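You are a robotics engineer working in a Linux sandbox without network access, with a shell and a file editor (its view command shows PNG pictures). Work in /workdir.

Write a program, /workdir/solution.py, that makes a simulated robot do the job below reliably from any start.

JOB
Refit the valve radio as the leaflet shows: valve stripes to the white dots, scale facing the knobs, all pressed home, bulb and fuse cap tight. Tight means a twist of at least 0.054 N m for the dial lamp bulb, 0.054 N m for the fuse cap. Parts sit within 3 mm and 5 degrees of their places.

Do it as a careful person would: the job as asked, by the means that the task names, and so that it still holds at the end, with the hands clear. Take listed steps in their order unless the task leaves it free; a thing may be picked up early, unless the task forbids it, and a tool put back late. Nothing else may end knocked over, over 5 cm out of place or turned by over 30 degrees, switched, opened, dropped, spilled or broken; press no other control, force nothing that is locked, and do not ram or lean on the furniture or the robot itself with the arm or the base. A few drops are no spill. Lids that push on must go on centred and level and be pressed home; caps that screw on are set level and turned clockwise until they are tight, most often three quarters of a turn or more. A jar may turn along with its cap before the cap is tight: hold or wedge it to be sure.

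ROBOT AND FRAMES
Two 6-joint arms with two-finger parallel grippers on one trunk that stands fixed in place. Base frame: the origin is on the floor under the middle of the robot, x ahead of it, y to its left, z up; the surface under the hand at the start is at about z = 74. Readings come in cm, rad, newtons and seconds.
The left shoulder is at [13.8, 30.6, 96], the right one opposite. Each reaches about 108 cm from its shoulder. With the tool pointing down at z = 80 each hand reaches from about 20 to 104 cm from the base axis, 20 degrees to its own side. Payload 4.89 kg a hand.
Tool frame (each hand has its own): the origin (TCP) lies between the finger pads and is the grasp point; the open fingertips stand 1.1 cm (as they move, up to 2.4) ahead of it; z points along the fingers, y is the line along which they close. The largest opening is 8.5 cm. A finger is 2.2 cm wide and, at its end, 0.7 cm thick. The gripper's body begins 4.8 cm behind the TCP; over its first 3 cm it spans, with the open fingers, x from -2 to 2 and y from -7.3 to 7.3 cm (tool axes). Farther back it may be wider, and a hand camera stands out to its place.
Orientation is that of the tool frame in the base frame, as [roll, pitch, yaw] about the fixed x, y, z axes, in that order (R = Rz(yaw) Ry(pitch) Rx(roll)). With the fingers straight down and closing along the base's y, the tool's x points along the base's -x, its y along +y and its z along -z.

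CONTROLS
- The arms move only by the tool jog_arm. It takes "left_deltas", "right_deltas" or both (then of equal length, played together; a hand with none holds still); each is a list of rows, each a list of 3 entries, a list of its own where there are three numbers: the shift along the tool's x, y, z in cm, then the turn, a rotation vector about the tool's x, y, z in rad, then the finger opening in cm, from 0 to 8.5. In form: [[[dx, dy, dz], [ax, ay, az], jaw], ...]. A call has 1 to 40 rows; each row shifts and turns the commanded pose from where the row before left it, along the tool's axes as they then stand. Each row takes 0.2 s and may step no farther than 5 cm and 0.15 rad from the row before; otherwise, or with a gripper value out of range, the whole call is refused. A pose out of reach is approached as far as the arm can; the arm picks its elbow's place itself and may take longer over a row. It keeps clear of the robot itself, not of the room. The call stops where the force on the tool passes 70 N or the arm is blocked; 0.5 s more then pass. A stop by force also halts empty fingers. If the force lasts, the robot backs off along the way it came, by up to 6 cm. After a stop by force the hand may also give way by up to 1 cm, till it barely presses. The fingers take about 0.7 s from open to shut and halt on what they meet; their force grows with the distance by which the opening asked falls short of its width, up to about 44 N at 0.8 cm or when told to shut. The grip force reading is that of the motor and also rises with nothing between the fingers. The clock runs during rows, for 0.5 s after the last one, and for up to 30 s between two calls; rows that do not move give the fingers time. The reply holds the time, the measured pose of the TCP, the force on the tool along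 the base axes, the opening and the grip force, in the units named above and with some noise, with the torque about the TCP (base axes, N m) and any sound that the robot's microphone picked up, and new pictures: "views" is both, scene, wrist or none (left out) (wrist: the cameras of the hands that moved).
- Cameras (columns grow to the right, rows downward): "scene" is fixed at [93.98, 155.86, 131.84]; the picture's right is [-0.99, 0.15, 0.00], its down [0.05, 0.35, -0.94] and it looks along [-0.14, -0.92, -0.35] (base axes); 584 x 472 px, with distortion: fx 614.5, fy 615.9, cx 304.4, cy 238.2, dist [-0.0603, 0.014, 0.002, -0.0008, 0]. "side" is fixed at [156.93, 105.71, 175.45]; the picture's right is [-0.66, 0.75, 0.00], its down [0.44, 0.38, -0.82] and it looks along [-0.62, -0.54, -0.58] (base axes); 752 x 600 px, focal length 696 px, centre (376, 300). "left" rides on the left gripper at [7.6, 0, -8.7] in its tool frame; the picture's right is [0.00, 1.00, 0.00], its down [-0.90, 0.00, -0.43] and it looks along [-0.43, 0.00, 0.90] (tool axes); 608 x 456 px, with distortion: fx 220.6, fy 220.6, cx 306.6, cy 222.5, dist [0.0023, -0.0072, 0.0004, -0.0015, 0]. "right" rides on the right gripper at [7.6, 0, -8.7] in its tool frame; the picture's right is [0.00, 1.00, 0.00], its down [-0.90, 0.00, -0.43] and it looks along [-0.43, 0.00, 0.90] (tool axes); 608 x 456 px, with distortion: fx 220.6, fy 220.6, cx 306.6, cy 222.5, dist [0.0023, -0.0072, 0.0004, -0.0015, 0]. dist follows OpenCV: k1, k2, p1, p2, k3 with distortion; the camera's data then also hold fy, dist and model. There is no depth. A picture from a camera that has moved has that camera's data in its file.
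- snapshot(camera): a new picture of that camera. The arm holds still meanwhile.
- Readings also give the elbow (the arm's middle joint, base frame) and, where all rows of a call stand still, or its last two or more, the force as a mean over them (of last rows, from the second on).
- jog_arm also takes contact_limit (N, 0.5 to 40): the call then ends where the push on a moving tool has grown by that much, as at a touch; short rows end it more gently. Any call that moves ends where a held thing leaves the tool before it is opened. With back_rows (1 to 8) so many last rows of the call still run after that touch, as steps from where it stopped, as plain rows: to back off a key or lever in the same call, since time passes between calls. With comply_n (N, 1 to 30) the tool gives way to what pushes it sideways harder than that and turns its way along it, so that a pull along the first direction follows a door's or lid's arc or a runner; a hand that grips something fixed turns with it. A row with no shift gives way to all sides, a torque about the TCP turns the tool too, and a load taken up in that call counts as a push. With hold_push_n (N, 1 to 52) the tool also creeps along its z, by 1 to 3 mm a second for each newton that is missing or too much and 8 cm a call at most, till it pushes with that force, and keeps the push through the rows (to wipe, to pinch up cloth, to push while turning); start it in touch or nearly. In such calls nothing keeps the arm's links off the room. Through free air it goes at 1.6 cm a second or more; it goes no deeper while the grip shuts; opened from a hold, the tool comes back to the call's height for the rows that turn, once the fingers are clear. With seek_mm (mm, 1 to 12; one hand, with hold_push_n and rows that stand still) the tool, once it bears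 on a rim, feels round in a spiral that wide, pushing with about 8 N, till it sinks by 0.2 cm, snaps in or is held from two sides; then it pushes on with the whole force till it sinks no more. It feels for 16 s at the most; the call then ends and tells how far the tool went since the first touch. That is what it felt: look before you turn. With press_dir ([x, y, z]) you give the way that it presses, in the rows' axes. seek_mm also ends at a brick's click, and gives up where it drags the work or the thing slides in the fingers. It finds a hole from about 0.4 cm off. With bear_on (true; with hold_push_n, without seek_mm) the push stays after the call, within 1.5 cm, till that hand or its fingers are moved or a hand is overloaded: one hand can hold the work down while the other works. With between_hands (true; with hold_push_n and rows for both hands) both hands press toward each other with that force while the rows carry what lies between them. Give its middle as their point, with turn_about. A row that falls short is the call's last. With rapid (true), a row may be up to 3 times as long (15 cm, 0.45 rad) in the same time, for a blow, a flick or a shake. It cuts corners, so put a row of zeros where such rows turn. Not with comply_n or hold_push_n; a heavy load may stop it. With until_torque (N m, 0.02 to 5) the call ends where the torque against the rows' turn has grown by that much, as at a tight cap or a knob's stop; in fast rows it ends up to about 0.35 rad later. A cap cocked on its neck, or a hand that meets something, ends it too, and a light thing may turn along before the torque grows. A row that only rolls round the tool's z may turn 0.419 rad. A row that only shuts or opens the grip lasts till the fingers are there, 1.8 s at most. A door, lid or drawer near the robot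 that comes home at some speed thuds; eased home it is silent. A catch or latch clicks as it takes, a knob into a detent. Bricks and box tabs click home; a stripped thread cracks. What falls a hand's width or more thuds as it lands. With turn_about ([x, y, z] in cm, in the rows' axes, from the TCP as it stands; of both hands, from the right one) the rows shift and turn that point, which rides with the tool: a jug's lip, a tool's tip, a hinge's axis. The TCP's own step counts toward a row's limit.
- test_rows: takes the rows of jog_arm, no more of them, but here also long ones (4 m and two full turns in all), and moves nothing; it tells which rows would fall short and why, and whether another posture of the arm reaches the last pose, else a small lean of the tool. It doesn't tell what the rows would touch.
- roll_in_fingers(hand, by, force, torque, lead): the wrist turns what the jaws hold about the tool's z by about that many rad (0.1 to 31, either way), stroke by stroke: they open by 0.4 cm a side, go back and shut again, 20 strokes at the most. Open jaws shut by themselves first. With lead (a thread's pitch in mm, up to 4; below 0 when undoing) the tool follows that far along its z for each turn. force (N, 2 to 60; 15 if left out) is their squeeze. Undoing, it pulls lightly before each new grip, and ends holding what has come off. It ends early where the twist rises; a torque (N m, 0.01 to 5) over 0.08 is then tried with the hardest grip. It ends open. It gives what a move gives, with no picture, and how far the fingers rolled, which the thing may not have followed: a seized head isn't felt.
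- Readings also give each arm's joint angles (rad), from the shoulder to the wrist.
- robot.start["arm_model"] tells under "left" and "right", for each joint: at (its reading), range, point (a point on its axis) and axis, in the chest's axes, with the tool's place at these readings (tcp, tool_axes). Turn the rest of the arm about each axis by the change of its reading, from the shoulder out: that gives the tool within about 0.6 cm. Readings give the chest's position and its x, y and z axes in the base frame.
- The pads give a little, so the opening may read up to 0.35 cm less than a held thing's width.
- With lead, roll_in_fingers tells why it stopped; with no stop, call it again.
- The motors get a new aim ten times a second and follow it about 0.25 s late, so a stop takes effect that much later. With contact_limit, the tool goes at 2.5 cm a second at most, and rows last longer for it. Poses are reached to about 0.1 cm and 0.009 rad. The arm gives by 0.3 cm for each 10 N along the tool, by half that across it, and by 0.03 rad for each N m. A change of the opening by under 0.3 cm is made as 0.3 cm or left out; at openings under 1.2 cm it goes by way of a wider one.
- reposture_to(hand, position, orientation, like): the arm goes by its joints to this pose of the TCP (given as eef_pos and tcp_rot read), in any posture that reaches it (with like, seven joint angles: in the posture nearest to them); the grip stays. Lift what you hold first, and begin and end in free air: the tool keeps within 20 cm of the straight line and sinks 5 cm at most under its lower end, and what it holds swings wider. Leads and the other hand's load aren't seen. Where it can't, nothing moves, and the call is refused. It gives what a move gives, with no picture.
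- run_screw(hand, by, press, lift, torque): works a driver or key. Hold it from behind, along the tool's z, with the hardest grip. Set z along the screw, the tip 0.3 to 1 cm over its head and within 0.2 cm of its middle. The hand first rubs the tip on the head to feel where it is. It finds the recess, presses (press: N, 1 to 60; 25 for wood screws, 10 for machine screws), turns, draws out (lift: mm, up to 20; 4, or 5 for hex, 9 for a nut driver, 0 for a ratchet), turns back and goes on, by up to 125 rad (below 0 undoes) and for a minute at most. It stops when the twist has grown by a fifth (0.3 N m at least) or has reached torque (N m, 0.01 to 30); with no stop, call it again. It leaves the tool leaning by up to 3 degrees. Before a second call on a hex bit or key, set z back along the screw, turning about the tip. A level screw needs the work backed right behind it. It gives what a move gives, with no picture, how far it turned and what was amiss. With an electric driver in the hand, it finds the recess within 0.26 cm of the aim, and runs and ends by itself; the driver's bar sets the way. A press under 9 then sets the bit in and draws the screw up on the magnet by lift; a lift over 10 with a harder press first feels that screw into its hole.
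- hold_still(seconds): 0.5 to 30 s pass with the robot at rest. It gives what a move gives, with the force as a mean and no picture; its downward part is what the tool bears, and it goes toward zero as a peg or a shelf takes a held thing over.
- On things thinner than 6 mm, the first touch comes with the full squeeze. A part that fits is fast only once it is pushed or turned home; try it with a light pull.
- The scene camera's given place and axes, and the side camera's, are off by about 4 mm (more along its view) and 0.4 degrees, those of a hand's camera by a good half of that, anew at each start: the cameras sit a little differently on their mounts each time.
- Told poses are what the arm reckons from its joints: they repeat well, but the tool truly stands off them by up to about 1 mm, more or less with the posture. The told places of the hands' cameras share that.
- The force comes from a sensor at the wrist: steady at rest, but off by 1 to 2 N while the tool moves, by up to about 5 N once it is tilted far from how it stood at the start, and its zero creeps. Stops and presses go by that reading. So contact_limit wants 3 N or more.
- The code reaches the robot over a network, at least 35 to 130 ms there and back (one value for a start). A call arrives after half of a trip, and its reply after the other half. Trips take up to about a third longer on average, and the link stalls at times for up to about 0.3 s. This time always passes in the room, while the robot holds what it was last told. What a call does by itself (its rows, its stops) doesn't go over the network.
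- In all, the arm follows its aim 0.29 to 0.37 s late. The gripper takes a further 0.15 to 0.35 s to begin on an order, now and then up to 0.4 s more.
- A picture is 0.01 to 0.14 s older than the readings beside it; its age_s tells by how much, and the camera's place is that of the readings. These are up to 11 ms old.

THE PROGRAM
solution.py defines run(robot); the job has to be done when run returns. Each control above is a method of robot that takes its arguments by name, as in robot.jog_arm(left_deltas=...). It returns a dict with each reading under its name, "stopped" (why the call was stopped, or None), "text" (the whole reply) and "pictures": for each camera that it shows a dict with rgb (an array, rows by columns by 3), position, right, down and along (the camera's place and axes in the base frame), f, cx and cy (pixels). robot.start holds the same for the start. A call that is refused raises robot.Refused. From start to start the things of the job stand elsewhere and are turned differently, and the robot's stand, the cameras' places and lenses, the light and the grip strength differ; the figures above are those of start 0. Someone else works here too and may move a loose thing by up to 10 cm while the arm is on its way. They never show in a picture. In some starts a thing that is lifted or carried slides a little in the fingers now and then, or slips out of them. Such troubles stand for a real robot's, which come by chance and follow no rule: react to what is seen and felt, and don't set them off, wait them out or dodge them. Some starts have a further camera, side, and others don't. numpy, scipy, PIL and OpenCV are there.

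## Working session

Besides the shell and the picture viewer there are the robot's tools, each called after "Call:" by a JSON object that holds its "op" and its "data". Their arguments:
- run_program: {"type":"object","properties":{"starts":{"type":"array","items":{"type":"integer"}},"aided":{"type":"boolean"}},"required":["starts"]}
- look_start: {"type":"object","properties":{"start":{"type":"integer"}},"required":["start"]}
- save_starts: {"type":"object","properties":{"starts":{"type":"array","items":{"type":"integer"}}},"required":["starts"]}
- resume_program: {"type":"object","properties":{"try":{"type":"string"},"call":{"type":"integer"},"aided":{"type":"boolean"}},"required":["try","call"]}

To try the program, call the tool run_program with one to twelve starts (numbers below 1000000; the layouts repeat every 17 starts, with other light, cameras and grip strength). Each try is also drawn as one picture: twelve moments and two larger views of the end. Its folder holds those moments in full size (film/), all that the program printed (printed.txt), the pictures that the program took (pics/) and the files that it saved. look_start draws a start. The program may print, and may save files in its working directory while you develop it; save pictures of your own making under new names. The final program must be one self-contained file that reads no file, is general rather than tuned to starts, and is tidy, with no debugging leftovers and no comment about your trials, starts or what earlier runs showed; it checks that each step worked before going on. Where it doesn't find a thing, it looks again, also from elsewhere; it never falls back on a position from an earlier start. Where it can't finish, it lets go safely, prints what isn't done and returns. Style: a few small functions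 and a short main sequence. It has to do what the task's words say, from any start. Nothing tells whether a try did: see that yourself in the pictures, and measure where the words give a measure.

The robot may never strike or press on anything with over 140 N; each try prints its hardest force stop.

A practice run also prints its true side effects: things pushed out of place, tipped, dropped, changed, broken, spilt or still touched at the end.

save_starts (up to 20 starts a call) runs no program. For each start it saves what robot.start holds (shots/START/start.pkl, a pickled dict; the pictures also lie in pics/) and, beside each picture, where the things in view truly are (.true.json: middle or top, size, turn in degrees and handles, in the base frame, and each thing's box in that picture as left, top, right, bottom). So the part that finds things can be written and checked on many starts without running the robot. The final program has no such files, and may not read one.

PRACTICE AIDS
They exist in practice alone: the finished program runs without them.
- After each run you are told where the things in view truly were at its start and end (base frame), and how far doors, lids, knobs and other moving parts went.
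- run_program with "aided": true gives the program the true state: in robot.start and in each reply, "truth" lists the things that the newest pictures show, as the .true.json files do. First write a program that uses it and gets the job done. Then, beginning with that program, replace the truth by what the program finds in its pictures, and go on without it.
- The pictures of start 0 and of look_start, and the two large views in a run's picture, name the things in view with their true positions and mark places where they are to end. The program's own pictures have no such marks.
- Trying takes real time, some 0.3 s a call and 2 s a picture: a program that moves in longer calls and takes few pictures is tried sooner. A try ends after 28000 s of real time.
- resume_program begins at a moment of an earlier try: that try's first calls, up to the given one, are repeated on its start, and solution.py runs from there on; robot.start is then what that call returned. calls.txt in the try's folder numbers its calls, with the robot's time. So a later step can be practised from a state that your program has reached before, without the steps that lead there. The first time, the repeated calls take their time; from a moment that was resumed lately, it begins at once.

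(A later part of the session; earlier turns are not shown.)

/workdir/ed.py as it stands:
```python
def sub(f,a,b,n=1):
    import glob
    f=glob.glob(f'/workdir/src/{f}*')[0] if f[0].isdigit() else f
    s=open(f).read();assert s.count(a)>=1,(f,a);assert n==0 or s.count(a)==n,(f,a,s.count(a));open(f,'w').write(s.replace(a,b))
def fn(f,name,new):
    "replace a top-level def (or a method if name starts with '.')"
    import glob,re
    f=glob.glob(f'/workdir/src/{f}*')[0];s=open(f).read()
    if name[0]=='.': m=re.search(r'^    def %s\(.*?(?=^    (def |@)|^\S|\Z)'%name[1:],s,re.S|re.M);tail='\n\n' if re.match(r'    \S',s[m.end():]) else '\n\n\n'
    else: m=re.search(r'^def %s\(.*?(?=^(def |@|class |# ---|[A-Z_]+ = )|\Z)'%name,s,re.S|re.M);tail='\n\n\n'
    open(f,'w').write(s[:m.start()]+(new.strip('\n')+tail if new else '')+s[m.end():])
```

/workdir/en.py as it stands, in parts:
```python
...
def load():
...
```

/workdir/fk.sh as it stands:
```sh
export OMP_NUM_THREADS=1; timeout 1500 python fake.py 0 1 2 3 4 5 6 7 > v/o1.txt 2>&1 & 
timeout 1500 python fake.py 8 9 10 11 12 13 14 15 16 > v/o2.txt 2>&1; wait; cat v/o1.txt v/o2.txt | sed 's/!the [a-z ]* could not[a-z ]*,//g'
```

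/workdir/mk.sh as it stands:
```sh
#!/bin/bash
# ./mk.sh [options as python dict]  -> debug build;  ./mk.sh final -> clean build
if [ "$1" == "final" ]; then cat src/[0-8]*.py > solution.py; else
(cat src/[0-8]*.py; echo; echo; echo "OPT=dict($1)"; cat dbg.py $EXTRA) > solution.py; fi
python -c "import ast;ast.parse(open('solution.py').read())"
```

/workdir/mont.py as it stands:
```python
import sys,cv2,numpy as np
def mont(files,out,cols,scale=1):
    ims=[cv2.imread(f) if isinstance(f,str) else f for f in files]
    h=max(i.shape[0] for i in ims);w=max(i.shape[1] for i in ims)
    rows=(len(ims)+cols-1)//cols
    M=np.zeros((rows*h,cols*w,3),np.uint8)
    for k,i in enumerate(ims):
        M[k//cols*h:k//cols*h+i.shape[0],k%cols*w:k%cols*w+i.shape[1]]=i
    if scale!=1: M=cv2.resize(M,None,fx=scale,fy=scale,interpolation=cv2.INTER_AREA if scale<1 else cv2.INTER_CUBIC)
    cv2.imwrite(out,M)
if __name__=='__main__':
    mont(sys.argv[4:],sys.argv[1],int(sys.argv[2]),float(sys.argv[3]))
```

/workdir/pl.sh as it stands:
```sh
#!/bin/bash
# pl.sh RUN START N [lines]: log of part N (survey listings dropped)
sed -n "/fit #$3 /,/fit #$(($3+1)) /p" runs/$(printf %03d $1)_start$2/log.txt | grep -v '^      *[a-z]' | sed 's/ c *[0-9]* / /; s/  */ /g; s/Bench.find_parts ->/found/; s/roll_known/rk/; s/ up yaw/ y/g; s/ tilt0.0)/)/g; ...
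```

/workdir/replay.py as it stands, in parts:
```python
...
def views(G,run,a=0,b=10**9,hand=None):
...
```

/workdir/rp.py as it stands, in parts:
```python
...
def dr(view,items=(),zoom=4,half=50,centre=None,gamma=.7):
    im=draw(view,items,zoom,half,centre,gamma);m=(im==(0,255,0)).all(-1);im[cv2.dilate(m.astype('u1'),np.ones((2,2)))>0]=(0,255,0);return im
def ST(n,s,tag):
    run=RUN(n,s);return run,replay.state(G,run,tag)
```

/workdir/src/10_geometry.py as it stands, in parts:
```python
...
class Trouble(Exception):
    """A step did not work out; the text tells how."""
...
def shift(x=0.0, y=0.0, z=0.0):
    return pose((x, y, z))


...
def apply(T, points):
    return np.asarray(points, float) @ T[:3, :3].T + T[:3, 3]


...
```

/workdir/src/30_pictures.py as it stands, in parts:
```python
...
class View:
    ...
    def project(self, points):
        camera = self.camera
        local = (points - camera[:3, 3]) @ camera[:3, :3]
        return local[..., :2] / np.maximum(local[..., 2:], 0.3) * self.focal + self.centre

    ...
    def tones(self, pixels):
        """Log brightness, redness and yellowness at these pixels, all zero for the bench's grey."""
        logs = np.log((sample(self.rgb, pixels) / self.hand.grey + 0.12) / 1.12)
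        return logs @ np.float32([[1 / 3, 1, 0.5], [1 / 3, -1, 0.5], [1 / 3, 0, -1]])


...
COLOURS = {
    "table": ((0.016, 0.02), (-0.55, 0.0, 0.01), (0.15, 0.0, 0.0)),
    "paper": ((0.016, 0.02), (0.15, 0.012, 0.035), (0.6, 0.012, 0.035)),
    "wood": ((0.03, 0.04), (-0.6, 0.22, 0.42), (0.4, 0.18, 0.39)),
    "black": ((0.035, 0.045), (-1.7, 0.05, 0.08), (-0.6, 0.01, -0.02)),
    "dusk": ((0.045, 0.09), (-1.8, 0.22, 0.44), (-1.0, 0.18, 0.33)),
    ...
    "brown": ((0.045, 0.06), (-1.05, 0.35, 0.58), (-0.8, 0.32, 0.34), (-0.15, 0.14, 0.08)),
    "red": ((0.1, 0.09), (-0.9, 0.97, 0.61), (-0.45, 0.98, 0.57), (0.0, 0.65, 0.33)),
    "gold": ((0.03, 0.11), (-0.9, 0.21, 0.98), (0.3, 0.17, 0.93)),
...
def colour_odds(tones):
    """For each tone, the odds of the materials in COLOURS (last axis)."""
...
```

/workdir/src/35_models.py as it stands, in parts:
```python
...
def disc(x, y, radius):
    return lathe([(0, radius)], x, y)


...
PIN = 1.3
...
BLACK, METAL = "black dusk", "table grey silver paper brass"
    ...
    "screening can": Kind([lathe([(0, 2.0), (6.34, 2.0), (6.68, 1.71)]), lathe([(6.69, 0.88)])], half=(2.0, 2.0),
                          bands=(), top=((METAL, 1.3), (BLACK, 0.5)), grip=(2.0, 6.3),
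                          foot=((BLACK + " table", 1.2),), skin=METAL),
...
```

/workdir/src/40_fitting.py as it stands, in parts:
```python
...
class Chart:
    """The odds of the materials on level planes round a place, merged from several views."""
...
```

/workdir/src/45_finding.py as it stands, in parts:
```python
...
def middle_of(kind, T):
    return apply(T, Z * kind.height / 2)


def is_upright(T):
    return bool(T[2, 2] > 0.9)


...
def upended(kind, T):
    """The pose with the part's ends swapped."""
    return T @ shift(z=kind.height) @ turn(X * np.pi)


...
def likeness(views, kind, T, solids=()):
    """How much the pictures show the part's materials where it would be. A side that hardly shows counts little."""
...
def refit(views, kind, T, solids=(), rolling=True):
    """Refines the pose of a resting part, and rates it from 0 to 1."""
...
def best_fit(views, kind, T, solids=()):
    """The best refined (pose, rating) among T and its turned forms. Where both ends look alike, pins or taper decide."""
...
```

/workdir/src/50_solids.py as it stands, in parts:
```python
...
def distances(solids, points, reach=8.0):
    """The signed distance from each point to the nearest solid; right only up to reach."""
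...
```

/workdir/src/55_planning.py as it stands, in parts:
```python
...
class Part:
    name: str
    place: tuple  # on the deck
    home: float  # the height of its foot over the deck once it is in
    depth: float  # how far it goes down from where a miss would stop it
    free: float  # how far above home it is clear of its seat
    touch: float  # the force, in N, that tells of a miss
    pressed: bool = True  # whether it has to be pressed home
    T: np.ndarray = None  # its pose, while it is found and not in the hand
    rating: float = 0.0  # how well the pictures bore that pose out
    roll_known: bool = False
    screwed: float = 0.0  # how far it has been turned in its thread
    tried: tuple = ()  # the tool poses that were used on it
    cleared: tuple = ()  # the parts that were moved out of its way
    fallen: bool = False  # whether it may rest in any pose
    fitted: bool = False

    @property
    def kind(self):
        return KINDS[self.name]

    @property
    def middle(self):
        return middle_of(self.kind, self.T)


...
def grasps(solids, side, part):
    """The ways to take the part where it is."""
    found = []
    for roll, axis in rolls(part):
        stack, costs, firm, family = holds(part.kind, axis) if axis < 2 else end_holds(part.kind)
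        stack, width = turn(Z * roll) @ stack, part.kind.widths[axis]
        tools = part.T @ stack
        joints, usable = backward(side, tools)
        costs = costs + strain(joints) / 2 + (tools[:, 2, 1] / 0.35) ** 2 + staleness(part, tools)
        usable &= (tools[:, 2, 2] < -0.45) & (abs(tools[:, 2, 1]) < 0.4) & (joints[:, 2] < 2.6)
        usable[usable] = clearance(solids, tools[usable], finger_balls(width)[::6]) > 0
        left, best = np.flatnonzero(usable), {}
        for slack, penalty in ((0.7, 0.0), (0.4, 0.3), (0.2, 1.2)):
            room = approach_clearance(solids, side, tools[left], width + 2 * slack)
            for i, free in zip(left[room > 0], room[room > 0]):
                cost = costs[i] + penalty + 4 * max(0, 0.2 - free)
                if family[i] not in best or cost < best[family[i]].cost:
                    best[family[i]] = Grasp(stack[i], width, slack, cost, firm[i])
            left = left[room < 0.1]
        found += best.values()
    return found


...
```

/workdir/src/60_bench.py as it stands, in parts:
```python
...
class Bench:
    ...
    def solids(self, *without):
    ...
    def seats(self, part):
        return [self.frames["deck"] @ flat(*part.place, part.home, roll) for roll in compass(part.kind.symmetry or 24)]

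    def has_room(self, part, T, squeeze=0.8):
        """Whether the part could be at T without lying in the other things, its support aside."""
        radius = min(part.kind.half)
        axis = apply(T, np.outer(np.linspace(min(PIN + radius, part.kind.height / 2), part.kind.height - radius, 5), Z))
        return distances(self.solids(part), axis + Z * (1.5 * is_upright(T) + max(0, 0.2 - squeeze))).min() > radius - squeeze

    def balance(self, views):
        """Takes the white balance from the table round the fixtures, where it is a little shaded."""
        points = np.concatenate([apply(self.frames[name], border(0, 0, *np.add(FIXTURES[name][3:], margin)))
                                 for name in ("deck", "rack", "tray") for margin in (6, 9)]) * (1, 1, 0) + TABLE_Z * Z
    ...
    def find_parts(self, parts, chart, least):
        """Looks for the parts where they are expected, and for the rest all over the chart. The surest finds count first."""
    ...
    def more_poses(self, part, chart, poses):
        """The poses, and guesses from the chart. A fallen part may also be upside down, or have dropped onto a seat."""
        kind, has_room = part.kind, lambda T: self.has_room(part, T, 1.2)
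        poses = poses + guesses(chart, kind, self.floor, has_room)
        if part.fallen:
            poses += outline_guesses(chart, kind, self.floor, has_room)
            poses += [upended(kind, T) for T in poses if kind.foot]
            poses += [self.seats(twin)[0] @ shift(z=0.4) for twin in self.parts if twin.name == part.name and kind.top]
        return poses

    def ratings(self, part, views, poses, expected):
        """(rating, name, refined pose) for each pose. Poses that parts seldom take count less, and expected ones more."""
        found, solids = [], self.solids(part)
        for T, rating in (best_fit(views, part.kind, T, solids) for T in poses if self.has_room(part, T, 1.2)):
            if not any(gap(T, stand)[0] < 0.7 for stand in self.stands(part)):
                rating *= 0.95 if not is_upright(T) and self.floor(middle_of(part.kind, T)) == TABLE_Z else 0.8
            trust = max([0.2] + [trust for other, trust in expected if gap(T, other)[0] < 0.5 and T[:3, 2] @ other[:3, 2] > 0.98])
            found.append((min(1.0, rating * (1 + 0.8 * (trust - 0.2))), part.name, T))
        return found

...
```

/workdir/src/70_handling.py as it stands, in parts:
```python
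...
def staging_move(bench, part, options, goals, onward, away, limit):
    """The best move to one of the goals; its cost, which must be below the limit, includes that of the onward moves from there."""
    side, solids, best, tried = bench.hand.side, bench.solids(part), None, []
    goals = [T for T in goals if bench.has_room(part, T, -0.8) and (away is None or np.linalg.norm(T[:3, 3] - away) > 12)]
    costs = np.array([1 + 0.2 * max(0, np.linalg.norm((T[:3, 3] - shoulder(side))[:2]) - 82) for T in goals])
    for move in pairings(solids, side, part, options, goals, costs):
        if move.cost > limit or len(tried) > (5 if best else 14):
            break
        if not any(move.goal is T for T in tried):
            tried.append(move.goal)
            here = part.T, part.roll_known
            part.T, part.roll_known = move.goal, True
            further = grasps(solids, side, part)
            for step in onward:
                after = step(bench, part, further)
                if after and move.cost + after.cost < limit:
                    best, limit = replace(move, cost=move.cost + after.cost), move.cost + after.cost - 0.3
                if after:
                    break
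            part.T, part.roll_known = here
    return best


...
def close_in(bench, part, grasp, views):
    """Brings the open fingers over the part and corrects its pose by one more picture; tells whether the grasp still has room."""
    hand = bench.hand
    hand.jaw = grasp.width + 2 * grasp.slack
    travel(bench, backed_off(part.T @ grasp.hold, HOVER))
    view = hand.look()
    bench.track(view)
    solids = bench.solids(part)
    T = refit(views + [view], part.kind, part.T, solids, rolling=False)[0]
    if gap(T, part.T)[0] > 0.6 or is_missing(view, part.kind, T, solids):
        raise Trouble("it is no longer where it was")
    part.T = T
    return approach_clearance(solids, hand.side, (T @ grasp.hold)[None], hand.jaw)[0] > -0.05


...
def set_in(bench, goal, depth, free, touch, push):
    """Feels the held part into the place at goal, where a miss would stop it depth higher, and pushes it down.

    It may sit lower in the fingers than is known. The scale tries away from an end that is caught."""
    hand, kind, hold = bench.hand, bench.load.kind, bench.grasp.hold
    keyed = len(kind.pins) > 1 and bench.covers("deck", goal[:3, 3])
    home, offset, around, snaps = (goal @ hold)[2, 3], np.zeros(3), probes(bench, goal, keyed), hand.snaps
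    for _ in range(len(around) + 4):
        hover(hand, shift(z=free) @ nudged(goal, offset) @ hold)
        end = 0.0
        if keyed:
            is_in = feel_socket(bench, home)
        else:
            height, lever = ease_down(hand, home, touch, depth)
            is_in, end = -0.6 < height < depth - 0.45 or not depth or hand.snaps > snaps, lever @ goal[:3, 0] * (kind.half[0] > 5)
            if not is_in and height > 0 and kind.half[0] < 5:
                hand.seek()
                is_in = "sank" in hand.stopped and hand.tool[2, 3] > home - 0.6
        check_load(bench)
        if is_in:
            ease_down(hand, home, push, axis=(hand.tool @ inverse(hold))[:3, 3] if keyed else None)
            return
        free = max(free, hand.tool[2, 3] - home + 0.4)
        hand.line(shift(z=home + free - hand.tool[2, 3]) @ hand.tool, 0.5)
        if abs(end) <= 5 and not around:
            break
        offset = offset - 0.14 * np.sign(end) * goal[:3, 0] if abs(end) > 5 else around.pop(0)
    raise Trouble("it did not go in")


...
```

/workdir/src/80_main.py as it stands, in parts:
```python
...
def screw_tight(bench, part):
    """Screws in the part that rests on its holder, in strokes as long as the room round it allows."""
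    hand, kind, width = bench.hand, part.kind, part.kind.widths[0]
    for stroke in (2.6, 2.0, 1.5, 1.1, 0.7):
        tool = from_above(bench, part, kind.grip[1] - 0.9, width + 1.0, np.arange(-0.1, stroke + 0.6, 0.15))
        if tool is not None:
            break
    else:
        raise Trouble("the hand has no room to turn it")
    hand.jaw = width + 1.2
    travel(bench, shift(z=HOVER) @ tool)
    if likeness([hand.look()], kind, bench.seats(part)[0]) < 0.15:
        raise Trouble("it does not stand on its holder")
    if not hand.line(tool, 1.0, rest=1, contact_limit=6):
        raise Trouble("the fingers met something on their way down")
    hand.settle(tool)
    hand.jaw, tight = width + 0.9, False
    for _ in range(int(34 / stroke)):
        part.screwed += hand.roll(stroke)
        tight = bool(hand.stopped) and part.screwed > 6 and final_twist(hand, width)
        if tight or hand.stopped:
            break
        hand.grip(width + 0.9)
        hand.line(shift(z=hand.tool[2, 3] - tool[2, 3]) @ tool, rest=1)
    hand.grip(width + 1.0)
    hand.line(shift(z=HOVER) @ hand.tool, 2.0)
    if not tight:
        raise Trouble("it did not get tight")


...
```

```bash
cd /workdir && W=190 ./pl.sh 34 90 16 25; echo; W=190 ./pl.sh 34 94 3 25; echo; W=190 ./pl.sh 34 92 2 30
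```

```text
1371 2494s fit #16 knob
1375 2504s found knob (44.43 -27.56 76.20 y179) r1.00 err[-2.37 5.24 -0. ] tyaw179.0 ttilt0
1375 2504s inspect -> (44.43 -27.56 76.20 y179) rk True err[-2.37 5.24 -0. ] tyaw179.0 ttilt0
1375 2504s next_move -> 723 options; tilt0 z2.6 x0.0 w3.04 sl0.7 c-0.1 goal(72.04 -28.41 79.00 y-150) seat=True
1377 2508s close_in -> True (44.45 -27.56 76.20 y179) err[-2.35 5.24 -0. ] tyaw179.0 ttilt0
1387 2522s !! pick the fingers did not close on it
1393 2531s found knob (40.58 -19.34 76.20 y-0) r0.69 err[-6.22 13.46 -0. ] tyaw179.0 ttilt0
1397 2541s found knob (40.59 -19.34 76.20 y0) r0.91 err[-6.21 13.46 -0. ] tyaw179.0 ttilt0
1397 2541s inspect -> (40.59 -19.34 76.20 y0) rk True err[-6.21 13.46 -0. ] tyaw179.0 ttilt0
1397 2541s next_move -> 770 options; tilt0 z2.6 x0.0 w3.04 sl0.7 c-0.1 goal(72.06 -28.39 79.00 y15) seat=True
1399 2544s close_in -> True (40.59 -19.33 76.20 y0) err[-6.21 13.47 -0. ] tyaw179.0 ttilt0
1405 2555s pick -> True open 2.94
1407 2558s measure_load -> dh [ 0. -0. 0.] [0.01 0.03 0. ] deck [0.01 0.06 0. ] err[25.25 4.32 6.13] tyaw179.0 ttilt0
1407 2558s set_in ('(72.04 -28.45 79.00 y15)', [1.35, 1.7, 10.0, 27.0])
1422 2576s ease_down -> height 0.07 lever [-0.85 0. ] at [ 72.02 -28.43 81.65]
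1426 2581s heard: snap
1429 2584s ease_down -> height -0.04 lever [-0.91 -0.2 ] at [ 72.02 -28.38 81.53]
1431 2587s fit #17 knob

 228 379s fit #3 coil can
 232 387s found coil can (86.90 -52.86 75.48 ax75 el0) r1.00 err[ 0.08 0. -0.02] tyaw-106.0 ttilt90
 232 387s inspect -> (86.90 -52.86 75.48 ax75 el0) rk True err[ 0.08 0. -0.02] tyaw-106.0 ttilt90
 232 387s next_move -> 82 options; tilt50 z4.6 x1.3 w2.96 sl0.7 c0.6 goal(64.15 -24.28 77.35 y-85) seat=True
 234 392s close_in -> True (86.91 -52.85 75.48 ax75 el0) err[ 0.08 0.01 -0.02] tyaw-106.0 ttilt90
 238 400s !! pick the fingers did not close on it
 244 409s found coil can (92.44 -55.16 75.48 ax76 el0) r0.71 err[ 0.06 0.11 -0.02] tyaw-178.0 ttilt90
 248 414s found coil can (92.40 -55.22 75.48 ax75 el0) r1.00 err[ 0.05 0.05 -0.02] tyaw-178.0 ttilt90
 248 414s inspect -> (92.40 -55.22 75.48 ax75 el0) rk True err[ 0.05 0.05 -0.02] tyaw-178.0 ttilt90
 248 414s next_move -> 71 options; tilt50 z4.2 x1.6 w2.96 sl0.7 c0.9 goal(64.15 -24.46 77.35 y-85) seat=True
 250 419s close_in -> True (92.40 -55.23 75.48 ax76 el0) err[ 0.04 0.04 -0.02] tyaw-178.0 ttilt90
 259 434s pick -> True open 3.01
 261 440s measure_load -> dh [0.01 0. 0.01] [ 0.24 -0.25 0. ] deck [ 0.22 -0.05 0. ] err[-0.03 -0.08 0.11] tyaw5.0 ttilt1
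 261 440s set_in ('(64.19 -24.23 77.35 y-85)', [1.25, 1.65, 8.0, 18.0])
 268 452s Hand.seek -> sunk 0.60 at [ 65.88 -24.18 82.04] stopped in row 3 (right hand): it sank and bears a
 268 452s feel_socket -> True H 0.55 (64.07 -24.32 77.98 y-86 tilt2.4)
 274 459s ease_down -> height 0.53 lever [-0.55 -0.2 ] at [ 65.87 -24.18 82.03]
 276 462s press_home 
 292 484s ease_down -> height 0.55 lever [-1.24 -0.22] at [ 64. -24.25 87.08]
 295 487s heard: snap
 298 491s ease_down -> height 0.14 lever [-0.5 -1.09] at [ 63.93 -24.29 86.65]
 299 492s fit #4 capacitor

 175 277s fit #2 coil can
 179 285s found coil can (109.13 57.58 75.48 ax-93 el0) r1.00 err[-0.06 0.01 -0.02] tyaw87.0 ttilt90
 179 285s inspect -> (109.13 57.58 75.48 ax-93 el0) rk True err[-0.06 0.01 -0.02] tyaw87.0 ttilt90
 179 285s next_move -> 0 options; None seat=True
 179 285s drag_plan -> (array([ 2.13, -2.11, 0. ]), array([ 2.13, -2.11, 0. ]))
 179 285s drag 
 189 313s found coil can (111.24 55.50 75.48 ax-93 el0) r1.00 err[-0.04 0.03 -0.02] tyaw87.0 ttilt90
 189 313s inspect -> (111.24 55.50 75.48 ax-93 el0) rk True err[-0.04 0.03 -0.02] tyaw87.0 ttilt90
 189 313s next_move -> 1 options; tilt90 z3.4 x1.1 w6.75 sl0.4 c8.1 goal(66.95 1.12 75.48 ax-3 el0) seat=False
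 191 318s close_in -> True (111.23 55.50 75.48 ax-93 el0) err[-0.04 0.03 -0.02] tyaw87.0 ttilt90
 199 330s pick -> True open 6.89
 201 340s set_in ('(66.95 1.12 75.48 ax-3 el0)', [0.0, 0.6, 2.2, 2.2])
 208 349s ease_down -> height 1.48 lever [ 2.22 -14.07] at [70.3 0.16 77.79]
 208 349s ease_down -> height 1.48 lever [ 2.22 -14.07] at [70.3 0.16 77.79]
 214 359s found coil can (66.93 1.10 75.48 ax-5 el0) r1.00 err[-0.01 -0.01 -0.02] tyaw175.0 ttilt90
 214 359s inspect -> (66.93 1.10 75.48 ax-5 el0) rk True err[-0.01 -0.01 -0.02] tyaw175.0 ttilt90
 214 359s next_move -> 99 options; tilt60 z4.0 x2.1 w2.96 sl0.7 c2.0 goal(59.51 33.56 77.35 y-45) seat=True
 216 365s close_in -> True (66.94 1.09 75.48 ax-5 el0) err[ 0. -0.01 -0.02] tyaw175.0 ttilt90
 222 373s !! pick the fingers met something on their way down
 228 385s found coil can (66.94 1.08 75.48 ax-5 el0) r1.00 err[-0. -0.02 -0.02] tyaw175.0 ttilt90
 228 385s inspect -> (66.94 1.08 75.48 ax-5 el0) rk True err[-0. -0.02 -0.02] tyaw175.0 ttilt90
 228 385s next_move -> 99 options; tilt60 z5.2 x1.5 w2.96 sl0.7 c1.8 goal(83.21 59.86 75.10 y45) seat=False
 230 390s close_in -> True (66.91 1.11 75.48 ax-6 el0) err[-0.03 -0.04 -0.02] tyaw175.0 ttilt90
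 235 399s pick -> True open 3.01
 237 405s measure_load -> dh [-0. 0.01 0. ] [-0. 0.02 0. ] deck [-0. 0. 0.] err[-0.01 0.05 -0.02] tyaw135.0 ttilt0
 237 405s set_in ('(83.21 59.97 75.10 y45)', [1.3, 1.7, 3.0, 3.0])
 256 427s ease_down -> height 0.02 lever [-2.22 0. ] at [82.16 61.02 80.31]
 256 427s ease_down -> height 0.02 lever [-2.22 0. ] at [82.16 61.02 80.31]
 262 438s found coil can (83.22 59.92 75.10 y45) r0.85 err[ 0.02 -0.08 -0.02] tyaw135.0 ttilt0
 262 438s inspect -> (83.22 59.92 75.10 y45) rk True err[ 0.02 -0.08 -0.02] tyaw135.0 ttilt0
```

```bash
cd /workdir && W=170 ./pl.sh 34 93 11 200 | grep -v "survey\|found scale" | head -90; grep -h "ease_down" runs/034_start85/log.txt | tail -12 | cut -c1-150
```

```text
 714 1569s fit #11 screening can
 718 1576s found screening can (58.39 0.26 76.20 y-148) r0.90 err[0.09 0.06 0.05] tyaw-149.0 ttilt0
 718 1576s inspect -> (58.39 0.26 76.20 y-148) rk True err[0.09 0.06 0.05] tyaw-149.0 ttilt0
 718 1576s next_move -> 1708 options; tilt0 z4.3 x0.0 w4.00 sl0.7 c-0.3 goal(63.31 20.25 78.65 y-150) seat=True
 720 1582s close_in -> True (58.39 0.27 76.20 y-148) err[0.09 0.07 0.05] tyaw-149.0 ttilt0
 731 1599s pick -> True open 3.95
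 733 1604s DROP screening can [63.31 20.22 91.13]
 739 1613s found screening can None r0.90 
 767 1658s found aerial (93.05 35.80 74.88 ax-25 el-2) r0.87 err[ 0.08 0.09 -0.07] tyaw69.0 ttilt92
 771 1696s found screening can (53.07 -3.00 76.20 y-0) r0.89 err[0.07 0. 0.05] tyaw-149.0 ttilt0
 771 1696s inspect -> (53.07 -3.00 76.20 y-0) rk True err[0.07 0. 0.05] tyaw-149.0 ttilt0
 771 1696s next_move -> 1610 options; tilt0 z4.3 x0.0 w4.00 sl0.7 c-0.3 goal(63.27 20.22 78.65 y15) seat=True
 773 1708s close_in -> True (53.08 -2.98 76.20 y-0) err[0.08 0.02 0.05] tyaw-149.0 ttilt0
 784 1725s pick -> True open 3.91
 786 1728s measure_load -> dh [-0.01 0. -0.02] [-0.57 0.04 0. ] deck [-0.03 0.01 0. ] err[ 0.06 -0.02 0. ] tyaw-134.0 ttilt0
 786 1728s set_in ('(63.30 20.23 78.65 y15)', [1.0, 6.6, 8.0, 27.0])
 800 1746s ease_down -> height 6.56 lever [-0.93 0.1 ] at [63.36 20.11 89.52]
 801 1763s Hand.seek -> sunk 0.03 at [63.38 20.15 89.48] 
 814 1778s ease_down -> height 6.69 lever [ 0.45 -2.61] at [63.04 20.26 89.67]
 815 1796s Hand.seek -> sunk 0.04 at [63.09 20.24 89.62] 
 824 1806s ease_down -> height 6.70 lever [-3.3 0.45] at [63.56 20.07 89.65]
 825 1824s Hand.seek -> sunk 0.21 at [63.32 20.37 89.45] 
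 838 1840s ease_down -> height 6.69 lever [ 1.83 -2.56] at [63.45 20.39 89.66]
 839 1857s Hand.seek -> sunk 0.15 at [63.76 20.2 89.5 ] 
 852 1873s ease_down -> height 6.61 lever [1.46 0.79] at [63.22 19.99 89.6 ]
 853 1890s Hand.seek -> sunk 0.16 at [62.97 20.48 89.41] 
 854 1891s !! set_in it did not go in
 856 1896s set_in ('(58.22 0.22 76.20 y2)', [0.0, 0.6, 2.2, 2.2])
 869 1913s ease_down -> height 0.02 lever [-1.74 3.48] at [58.2 0.18 80.51]
 869 1913s ease_down -> height 0.02 lever [-1.74 3.48] at [58.2 0.18 80.51]
 876 1923s found screening can (58.29 0.20 76.20 y2) r0.93 err[-0.01 0. 0.05] tyaw-150.0 ttilt0
 876 1923s inspect -> (58.29 0.20 76.20 y2) rk True err[-0.01 0. 0.05] tyaw-150.0 ttilt0
 876 1923s next_move -> 2120 options; tilt15 z4.5 x0.1 w4.00 sl0.7 c-0.2 goal(63.30 20.23 78.65 y15) seat=True
 878 1932s close_in -> True (58.31 0.22 76.20 y2) err[0.01 0.02 0.05] tyaw-150.0 ttilt0
 888 1947s pick -> True open 3.88
 890 1950s measure_load -> dh [ 0. 0. -0.01] [-0.21 -0.01 -0. ] deck [-0.03 -0.01 0. ] err[ 0.08 0.07 -0.07] tyaw-137.0 ttilt0
 890 1950s set_in ('(63.31 20.26 78.65 y15)', [1.0, 6.6, 8.0, 27.0])
 906 1970s ease_down -> height 6.56 lever [0.83 0.83] at [63.41 20.09 89.74]
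 907 1987s Hand.seek -> sunk 0.02 at [63.38 20.18 89.7 ] 
 917 1999s ease_down -> height 6.69 lever [ 0.72 -2.06] at [63.15 20.27 89.88]
 918 2016s Hand.seek -> sunk 0.17 at [63.28 20.26 89.72] 
 933 2034s ease_down -> height 6.60 lever [-5.24 -0.83] at [63.5 20.12 89.77]
 934 2052s Hand.seek -> sunk 0.11 at [63.51 20.1 89.64] 
 944 2063s ease_down -> height 6.67 lever [ 0.21 -1.15] at [63.48 20.49 89.85]
 945 2081s Hand.seek -> sunk 0.04 at [63.53 20.38 89.78] 
 958 2097s ease_down -> height 6.62 lever [0.58 2.44] at [63.37 19.91 89.82]
 959 2114s Hand.seek -> sunk 0.16 at [63.2 20.41 89.65] 
 960 2115s !! set_in it did not go in
 962 2120s set_in ('(53.12 -2.94 76.20 y2)', [0.0, 0.6, 2.2, 2.2])
 973 2135s ease_down -> height -0.06 lever [-1.67 -1.67] at [53.19 -2.96 80.65]
 973 2135s ease_down -> height -0.06 lever [-1.67 -1.67] at [53.19 -2.96 80.65]
1004 2176s found aerial (92.99 35.81 74.88 ax-26 el-2) r0.73 err[-0.01 0.04 -0.07] tyaw69.0 ttilt92
1008 2214s found screening can (53.10 -2.85 76.20 y2) r1.00 err[-0. 0.05 0.05] tyaw-152.0 ttilt0
1008 2214s inspect -> (53.10 -2.85 76.20 y2) rk True err[-0. 0.05 0.05] tyaw-152.0 ttilt0
1008 2214s next_move -> 1632 options; tilt15 z4.5 x0.1 w4.00 sl0.7 c-0.2 goal(63.31 20.26 78.65 y30) seat=True
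1010 2225s close_in -> True (53.10 -2.84 76.20 y2) err[0. 0.06 0.05] tyaw-152.0 ttilt0
1018 2238s pick -> True open 3.95
1020 2241s measure_load -> dh [ 0.02 -0. 0.03] [-0.02 0.18 -0. ] deck [0.04 0.02 0. ] err[0.05 0.03 0.07] tyaw-123.0 ttilt0
1020 2241s set_in ('(63.30 20.21 78.65 y30)', [1.0, 6.6, 8.0, 27.0])
1030 2254s ease_down -> height 6.60 lever [-1.22 -0.1 ] at [63.26 20.17 89.74]
1031 2272s Hand.seek -> sunk 0.03 at [63.34 20.16 89.69] 
1041 2284s ease_down -> height 6.71 lever [ 2.62 -0.24] at [62.9 20.25 89.86]
1042 2301s Hand.seek -> sunk 0.19 at [63.08 20.45 89.68] 
1055 2316s ease_down -> height 6.64 lever [-1.4 -0.81] at [63.37 20.11 89.78]
1056 2334s Hand.seek -> sunk 0.14 at [63.02 20.18 89.61] 
1070 2350s ease_down -> height 6.69 lever [-1.46 -1.59] at [63.27 20.49 89.84]
1071 2368s Hand.seek -> sunk 0.01 at [63.28 20.54 89.83] 
1084 2383s ease_down -> height 6.66 lever [-1.6 2.02] at [63.04 19.89 89.81]
1085 2401s Hand.seek -> sunk 0.06 at [62.88 20.06 89.75] 
1086 2402s !! set_in it did not go in
1088 2407s set_in ('(58.22 0.19 76.20 y32)', [0.0, 0.6, 2.2, 2.2])
1099 2421s ease_down -> height -0.06 lever [-1.46 1.71] at [58.12 0.11 80.62]
1101 2423s ease_down -> height -0.06 lever [-0.98 1.22] at [58.12 0.1 80.62]
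1108 2435s found screening can (58.24 0.13 76.20 y32) r0.86 err[0.04 0.03 0.05] tyaw-118.0 ttilt0
1108 2435s inspect -> (58.24 0.13 76.20 y32) rk True err[0.04 0.03 0.05] tyaw-118.0 ttilt0
1108 2435s next_move -> 2118 options; tilt0 z5.5 x0.0 w4.00 sl0.7 c-0.2 goal(63.30 20.21 78.65 y45) seat=True
1110 2447s close_in -> True (58.25 0.15 76.20 y32) err[0.05 0.05 0.05] tyaw-118.0 ttilt0
1118 2460s pick -> True open 3.95
1120 2463s measure_load -> dh [ 0.02 0.02 -0.01] [ 0.02 -0.03 -0. ] deck [-0.02 -0.03 0. ] err[ 0.04 -0.05 0.02] tyaw-104.0 ttilt0
1120 2463s set_in ('(63.30 20.25 78.65 y45)', [1.0, 6.6, 8.0, 27.0])
1135 2482s ease_down -> height 6.58 lever [-0.11 -1.22] at [63.31 20.23 90.73]
1136 2499s Hand.seek -> sunk 0.06 at [63.3 20.24 90.66] 
1148 2513s ease_down -> height 6.69 lever [ 1.14 -0.91] at [63.03 20.28 90.86]
1149 2531s Hand.seek -> sunk 0.24 at [62.7 20.2 90.61] 
1163 2547s ease_down -> height 6.50 lever [-2.36 0.9 ] at [63.44 20.14 90.66]
1164 2565s Hand.seek -> sunk 0.07 at [63.41 20.18 90.56] 
1174 2577s ease_down -> height 6.59 lever [-1.93 -1.59] at [63.4 20.45 90.75]
1175 2594s Hand.seek -> sunk 0.05 at [63.25 20.15 90.71] 
1188 2610s ease_down -> height 6.58 lever [2.39 0.65] at [63.28 19.91 90.76]
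1189 2627s Hand.seek -> sunk 0.09 at [63.18 19.5 90.67] 
1110 1935s c144     ease_down -> height -0.08 lever [0.33 0.83] at [81.19 40.5  84.35]
1141 1983s c146     ease_down -> height 0.06 lever [3.33 1.11] at [53.49 26.98 76.5 ]
1141 1983s c146     ease_down -> height 0.06 lever [3.33 1.11] at [53.49 26.98 76.5 ]
1173 2038s c147     ease_down -> height -0.17 lever [-0.07 -1.45] at [75.45 36.97 81.33]
1216 2100s c148     ease_down -> height -0.23 lever [-2.56 -0.93] at [81.16 40.54 83.2 ]
1219 2103s c148     ease_down -> height -0.23 lever [-2.22 -1.33] at [81.16 40.54 83.2 ]
1297 2293s c150     ease_down -> height 0.09 lever [ 0.09 -0.18] at [71.07 30.75 81.68]
1303 2300s c150     ease_down -> height 0.01 lever [-0.94  0.13] at [71.1  30.76 81.57]
1337 2349s c151     ease_down -> height 0.08 lever [-0.26  0.  ] at [66.45 26.16 81.65]
1343 2355s c151     ease_down -> height -0.02 lever [-1.24  0.06] at [66.48 26.19 81.53]
1381 2407s c152     ease_down -> height 0.13 lever [-0.09 -0.09] at [61.84 21.6  81.71]
1387 2414s c152     ease_down -> height 0.02 lever [-0.84  0.26] at [61.85 21.56 81.58]
```

```bash
cd /workdir && cat ed.py; cat src/[0-8]*.py | awk 'length>120' | wc -l; cat src/[0-8]*.py | awk 'length>130' | wc -l;  cat src/[0-8]*.py | awk 'length>140' | wc -l; python -m black --version; python -m pyflakes --version; python -m yapf --version; python -m autopep8 --version; python -m pycodestyle --version; cat fk.sh
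```

```text
def sub(f,a,b,n=1):
    import glob
    f=glob.glob(f'/workdir/src/{f}*')[0] if f[0].isdigit() else f
    s=open(f).read();assert s.count(a)>=1,(f,a);assert n==0 or s.count(a)==n,(f,a,s.count(a));open(f,'w').write(s.replace(a,b))
def fn(f,name,new):
    "replace a top-level def (or a method if name starts with '.')"
    import glob,re
    f=glob.glob(f'/workdir/src/{f}*')[0];s=open(f).read()
    if name[0]=='.': m=re.search(r'^    def %s\(.*?(?=^    (def |@)|^\S|\Z)'%name[1:],s,re.S|re.M);tail='\n\n' if re.match(r'    \S',s[m.end():]) else '\n\n\n'
    else: m=re.search(r'^def %s\(.*?(?=^(def |@|class |# ---|[A-Z_]+ = )|\Z)'%name,s,re.S|re.M);tail='\n\n\n'
    open(f,'w').write(s[:m.start()]+(new.strip('\n')+tail if new else '')+s[m.end():])
115
39
10
export OMP_NUM_THREADS=1; timeout 1500 python fake.py 0 1 2 3 4 5 6 7 > v/o1.txt 2>&1 & 
timeout 1500 python fake.py 8 9 10 11 12 13 14 15 16 > v/o2.txt 2>&1; wait; cat v/o1.txt v/o2.txt | sed 's/!the [a-z ]* could not[a-z ]*,//g'
python3.13: No module named black
python3.13: No module named pyflakes
python3.13: No module named yapf
python3.13: No module named autopep8
python3.13: No module named pycodestyle
```

```bash
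cd /workdir && cat > e2.py <<'EOF'
from ed import *
fn('60','.has_room','''
    def has_room(self, part, T, squeeze=0.8):
        """Whether the part could be at T without lying in the other things, its support and what it is to cover aside."""
        radius, places = min(part.kind.half), [twin.place for twin in self.parts if twin.name == part.name]
        covered = [other for other in self.parts if other.fitted and other.name != part.name and other.place in places]
        axis = apply(T, np.outer(np.linspace(min(PIN + radius, part.kind.height / 2), part.kind.height - radius, 5), Z))
        axis += Z * (1.5 * is_upright(T) + max(0, 0.2 - squeeze))
        return distances(self.solids(part, *covered * is_upright(T)), axis).min() > radius - squeeze
''')
sub('50','''    def middle(self):''','''    def middle(self):''',0) if 0 else None
sub('55','''    @property
    def middle(self):''','''    @property
    def may_be_upended(self):
        return self.fallen and bool(self.kind.foot) and not self.kind.pins

    @property
    def middle(self):''')
sub('80','''    if not tight:
        raise Trouble("it did not get tight")''','''    if not tight:
        part.T = upended(kind, part.T) if part.may_be_upended else part.T
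        raise Trouble("it did not get tight")''')
sub('70','''    raise Trouble("it did not go in")''','''    if bench.load.may_be_upended:
        bench.grasp.hold = upended(kind, np.eye(4)) @ hold
    raise Trouble("it did not go in")''')
EOF
python e2.py && diff -r bak/src_034 src
```

```text
diff -r bak/src_034/55_planning.py src/55_planning.py
25a26,29
>     def may_be_upended(self):
>         return self.fallen and bool(self.kind.foot) and not self.kind.pins
> 
>     @property
diff -r bak/src_034/60_bench.py src/60_bench.py
89,90c89,91
<         """Whether the part could be at T without lying in the other things, its support aside."""
<         radius = min(part.kind.half)
---
>         """Whether the part could be at T without lying in the other things, its support and what it is to cover aside."""
>         radius, places = min(part.kind.half), [twin.place for twin in self.parts if twin.name == part.name]
>         covered = [other for other in self.parts if other.fitted and other.name != part.name and other.place in places]
92c93,94
<         return distances(self.solids(part), axis + Z * (1.5 * is_upright(T) + max(0, 0.2 - squeeze))).min() > radius - squeeze
---
>         axis += Z * (1.5 * is_upright(T) + max(0, 0.2 - squeeze))
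>         return distances(self.solids(part, *covered * is_upright(T)), axis).min() > radius - squeeze
diff -r bak/src_034/70_handling.py src/70_handling.py
259a260,261
>     if bench.load.may_be_upended:
>         bench.grasp.hold = upended(kind, np.eye(4)) @ hold
diff -r bak/src_034/80_main.py src/80_main.py
59a60
>         part.T = upended(kind, part.T) if part.may_be_upended else part.T
```

```bash
cd /workdir && ./mk.sh "upto=19,troubles=4,until=3600" && ls runs/034_start93 | grep "state_i7[34]" ; cat replay.py | head -60
```

```text
state_i735.pkl
"""python replay.py runs/NNN_startS [state tag] : replays recorded replies through the current code"""
import os,sys,pickle,glob,numpy as np,cv2
def load(run):
    out=[];f=open(run+'/log.pkl','rb')
    while 1:
        try: out.append(pickle.load(f))
        except Exception: return out
def full(d): return dict(d,pictures={k:dict(p,rgb=cv2.imdecode(np.frombuffer(p['rgb'],'u1'),1)) for k,p in d['pictures'].items()})
class Diverged(Exception): pass
class Replay:
    offline=1
    class Refused(Exception): pass
    def __init__(s,run,n=0):
        s.L=load(run);s.start=full(s.L[0][3]);s.i=1
        if n: s.i=[i for i,e in enumerate(s.L) if e[0]>n][0]
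    def __getattr__(s,name):
        def call(**kw):
            if s.i>=len(s.L) or s.L[s.i][1]!=name: raise Diverged(f'{s.i} wanted {name}')
            s.i+=1;return full(s.L[s.i-1][3])
        return call
def env(opt={}):
    G={'OPT':opt,'__name__':'sol'}
    for f in sorted(glob.glob(os.environ.get('SRC','/workdir/src')+'/[0-8]*.py'))+['/workdir/dbg.py']: exec(compile(open(f).read(),f,'exec'),G)
    return G
def views(G,run,a=0,b=10**9,hand=None):
    "{call: View} for the snapshots of a run"
    out={};last={}
    class H: mount=np.eye(4);grey=np.float32([106,101,91])
    for n,name,kw,d in load(run):
        if 'left_eef_pos' in d: last=d
        if a<=n<=b and name=='snapshot':
            for k,p in full(d)['pictures'].items():
                out[n]=G['View'](p,hand or H,G['pose'](last[k+'_eef_pos'],G['Rotation'].from_euler('xyz',last[k+'_tcp_rot']).as_matrix()),last[k+'_opening'])
    return out
def state(G,run,tag):
    R=G['_Rec'](Replay(run));G['_R']=R;return G['_restore'](R,f'{run}/state_{tag}.pkl')
if __name__=='__main__':
    run=sys.argv[1];opt=eval(open(run+'/opt.txt').read());opt['dir']=run;n=0
    if len(sys.argv)>2: opt['state']=f'{run}/state_{sys.argv[2]}.pkl';n=pickle.load(open(opt['state'],'rb'))['n']
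    env(opt)['run'](Replay(run,n))
```

```bash
cd /workdir && cat > t7.py <<'EOF'
from rp import *
run,b=ST(34,93,'i735')
V=list(replay.views(G,run,736,739,b.hand).values());print(len(V))
p=b.parts[11];print(P(p.T),p.fallen)
b.find_parts([p],Chart(V,p.middle,16,.25),.42);print(P(p.T),p.rating)
T=b.seats(p)[0]@shift(z=.4);print(b.has_room(p,T,1.2),best_fit(V,p.kind,T,b.solids(p))[1])
mont([dr(v,[(p.kind.pieces,T)],3,70,middle_of(p.kind,T)) for v in V],'v/a.png',2) if 0 else cv2.imwrite('v/a.png',np.hstack([dr(v,[(p.kind.pieces,T)],3,70,middle_of(p.kind,T)) for v in V]))
EOF
python t7.py 2>&1 | tail
```

```text
2
(59.97 20.22 76.00 ax0 el0) True
 735    0s c  6 Bench.find_parts -> screening can None r0.90 
None 0.9019550783008811
True 0.0
```

View /workdir/v/a.png

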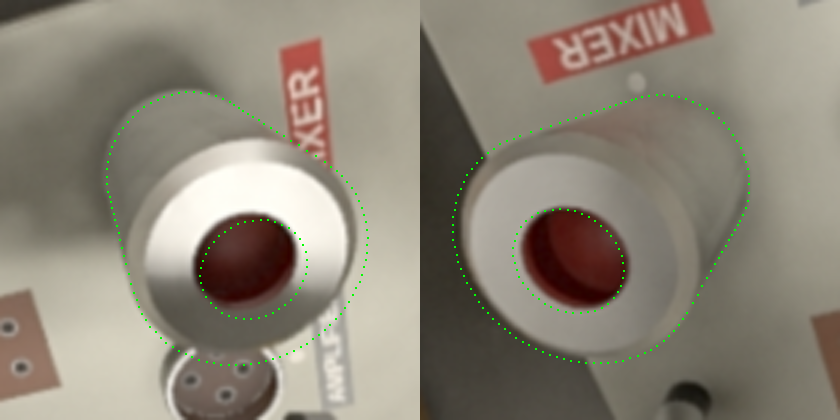

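```bash
cd /workdir && cat > e2.py <<'EOF'
from ed import *
fn('60','.has_room','''
    def around(self, part, T):
        """The solids other than the part and what it would cover at T."""
        covered = [other for other in self.parts if other.fitted and other.name != part.name and is_upright(T)
                   and np.linalg.norm((other.T - T)[:2, 3]) < 0.8 and other.kind.half[0] < part.kind.half[0] - 0.5]
        return self.solids(part, *covered)

    def has_room(self, part, T, squeeze=0.8):
        """Whether the part could be at T without lying in the other things, its support aside."""
        radius = min(part.kind.half)
        axis = apply(T, np.outer(np.linspace(min(PIN + radius, part.kind.height / 2), part.kind.height - radius, 5), Z))
        axis += Z * (1.5 * is_upright(T) + max(0, 0.2 - squeeze))
        return distances(self.around(part, T), axis).min() > radius - squeeze
''')
sub('60','''        found, solids = [], self.solids(part)
        for T, rating in (best_fit(views, part.kind, T, solids) for T in poses if self.has_room(part, T, 1.2)):''','''        found = []
        for T in (T for T in poses if self.has_room(part, T, 1.2)):
            T, rating = best_fit(views, part.kind, T, self.around(part, T))''')
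sub('35','top=((METAL, 1.3), (BLACK, 0.5)), grip=(2.0, 6.3)','top=((METAL, 1.3), (BLACK + " red", 0.5)), grip=(2.0, 6.3)')
sub('70','''    solids = bench.solids(part)
    T = refit(views + [view]''','''    solids = bench.around(part, part.T)
    T = refit(views + [view]''')
EOF
python e2.py && sed -i 's/b.solids(p))\[1\]/b.around(p,T))[1]/' t7.py && python t7.py 2>&1 | tail
```

```text
2
(59.97 20.22 76.00 ax0 el0) True
 735    0s c  6 Bench.find_parts -> screening can None r0.90 
None 0.9019550783008811
True 0.1708273776179009
```

```bash
cd /workdir && cat >> t7.py <<'EOF'
S=b.around(p,T);T2,r=refit(V,p.kind,T,S);print(P(T2),r,likeness(V,p.kind,T2,S),likeness(V,p.kind,T,S))
for v in V:
    for rad in (1.3,.5):
        t=v.tones(v.project(apply(T2,disc(0,0,rad)+Z*6.6)));o=colour_odds(t).mean(0);print(rad,t[::6],{k:round(float(x),2) for k,x in zip(COLOURS,o) if x>.05})
EOF
python t7.py 2>&1 | tail -30
```

```text
2
(59.97 20.22 76.00 ax0 el0) True
 735    0s c  6 Bench.find_parts -> screening can None r0.90 
None 0.9019550783008811
True 0.1708273776179009
(63.34 20.19 79.05 up yaw-135 tilt0.0) 0.1708273776179009 0.41846086300198976 0.42631761391502915
1.3 [[ 0.8  -0.05 -0.09]
 [ 0.53 -0.02 -0.07]
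 [-0.57  0.01  0.04]
 [-0.46  0.    0.04]
 [ 0.7  -0.03 -0.07]
 [ 0.8  -0.05 -0.1 ]] {'table': 0.25, 'black': 0.17, 'silver': 0.52}
0.5 [[-0.97  0.54  0.29]
 [-1.42  0.74  0.46]
 [-1.77  0.8   0.45]
 [-1.75  0.85  0.48]
 [-1.8   0.8   0.55]
 [-1.14  0.63  0.36]] {'brown': 0.06, 'red': 0.06}
1.3 [[ 0.21 -0.01 -0.05]
 [ 0.06 -0.02 -0.03]
 [-0.14 -0.01 -0.03]
 [-0.07 -0.01 -0.03]
 [ 0.23 -0.01 -0.05]
 [ 0.25 -0.01 -0.05]] {'table': 0.3, 'grey': 0.25, 'silver': 0.35}
0.5 [[-1.87  0.99  0.5 ]
 [-1.89  0.92  0.52]
 [-1.45  0.9   0.57]
 [-1.12  0.78  0.44]
 [-1.48  1.02  0.61]
 [-1.89  0.89  0.48]] {'red': 0.3}
```

```bash
cd /workdir && cat > e2.py <<'EOF'
from ed import *
sub('30','"red": ((0.1, 0.09), (-0.9, 0.97, 0.61),','"red": ((0.1, 0.09), (-1.8, 0.85, 0.48), (-0.9, 0.97, 0.61),')
sub('60','''            poses += [self.seats(twin)[0] @ shift(z=0.4) for twin in self.parts if twin.name == part.name and kind.top]''','''            seats = [self.seats(twin)[0] for twin in self.parts if twin.name == part.name and kind.top]
            poses += [T @ shift(z=z) for T in seats for z in (0, 0.4)]''')
EOF
python e2.py && python t7.py 2>&1 | tail -n +3 | head -4; ./mk.sh "upto=19,troubles=5,until=3500"; cp -r src bak/src_035
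```

```text
 735    0s c  7 Bench.find_parts -> screening can (63.31 20.18 78.65 up yaw-135 tilt0.0) r0.54 err[ 5.01 19.98  2.49] tyaw-149.0 ttilt0
(63.31 20.18 78.65 up yaw-135 tilt0.0) 0.5408929478986514
True 0.35041072893175124
(63.34 20.19 79.05 up yaw-135 tilt0.0) 0.35041072893175124 0.8583704677708015 0.8625232763702436
```

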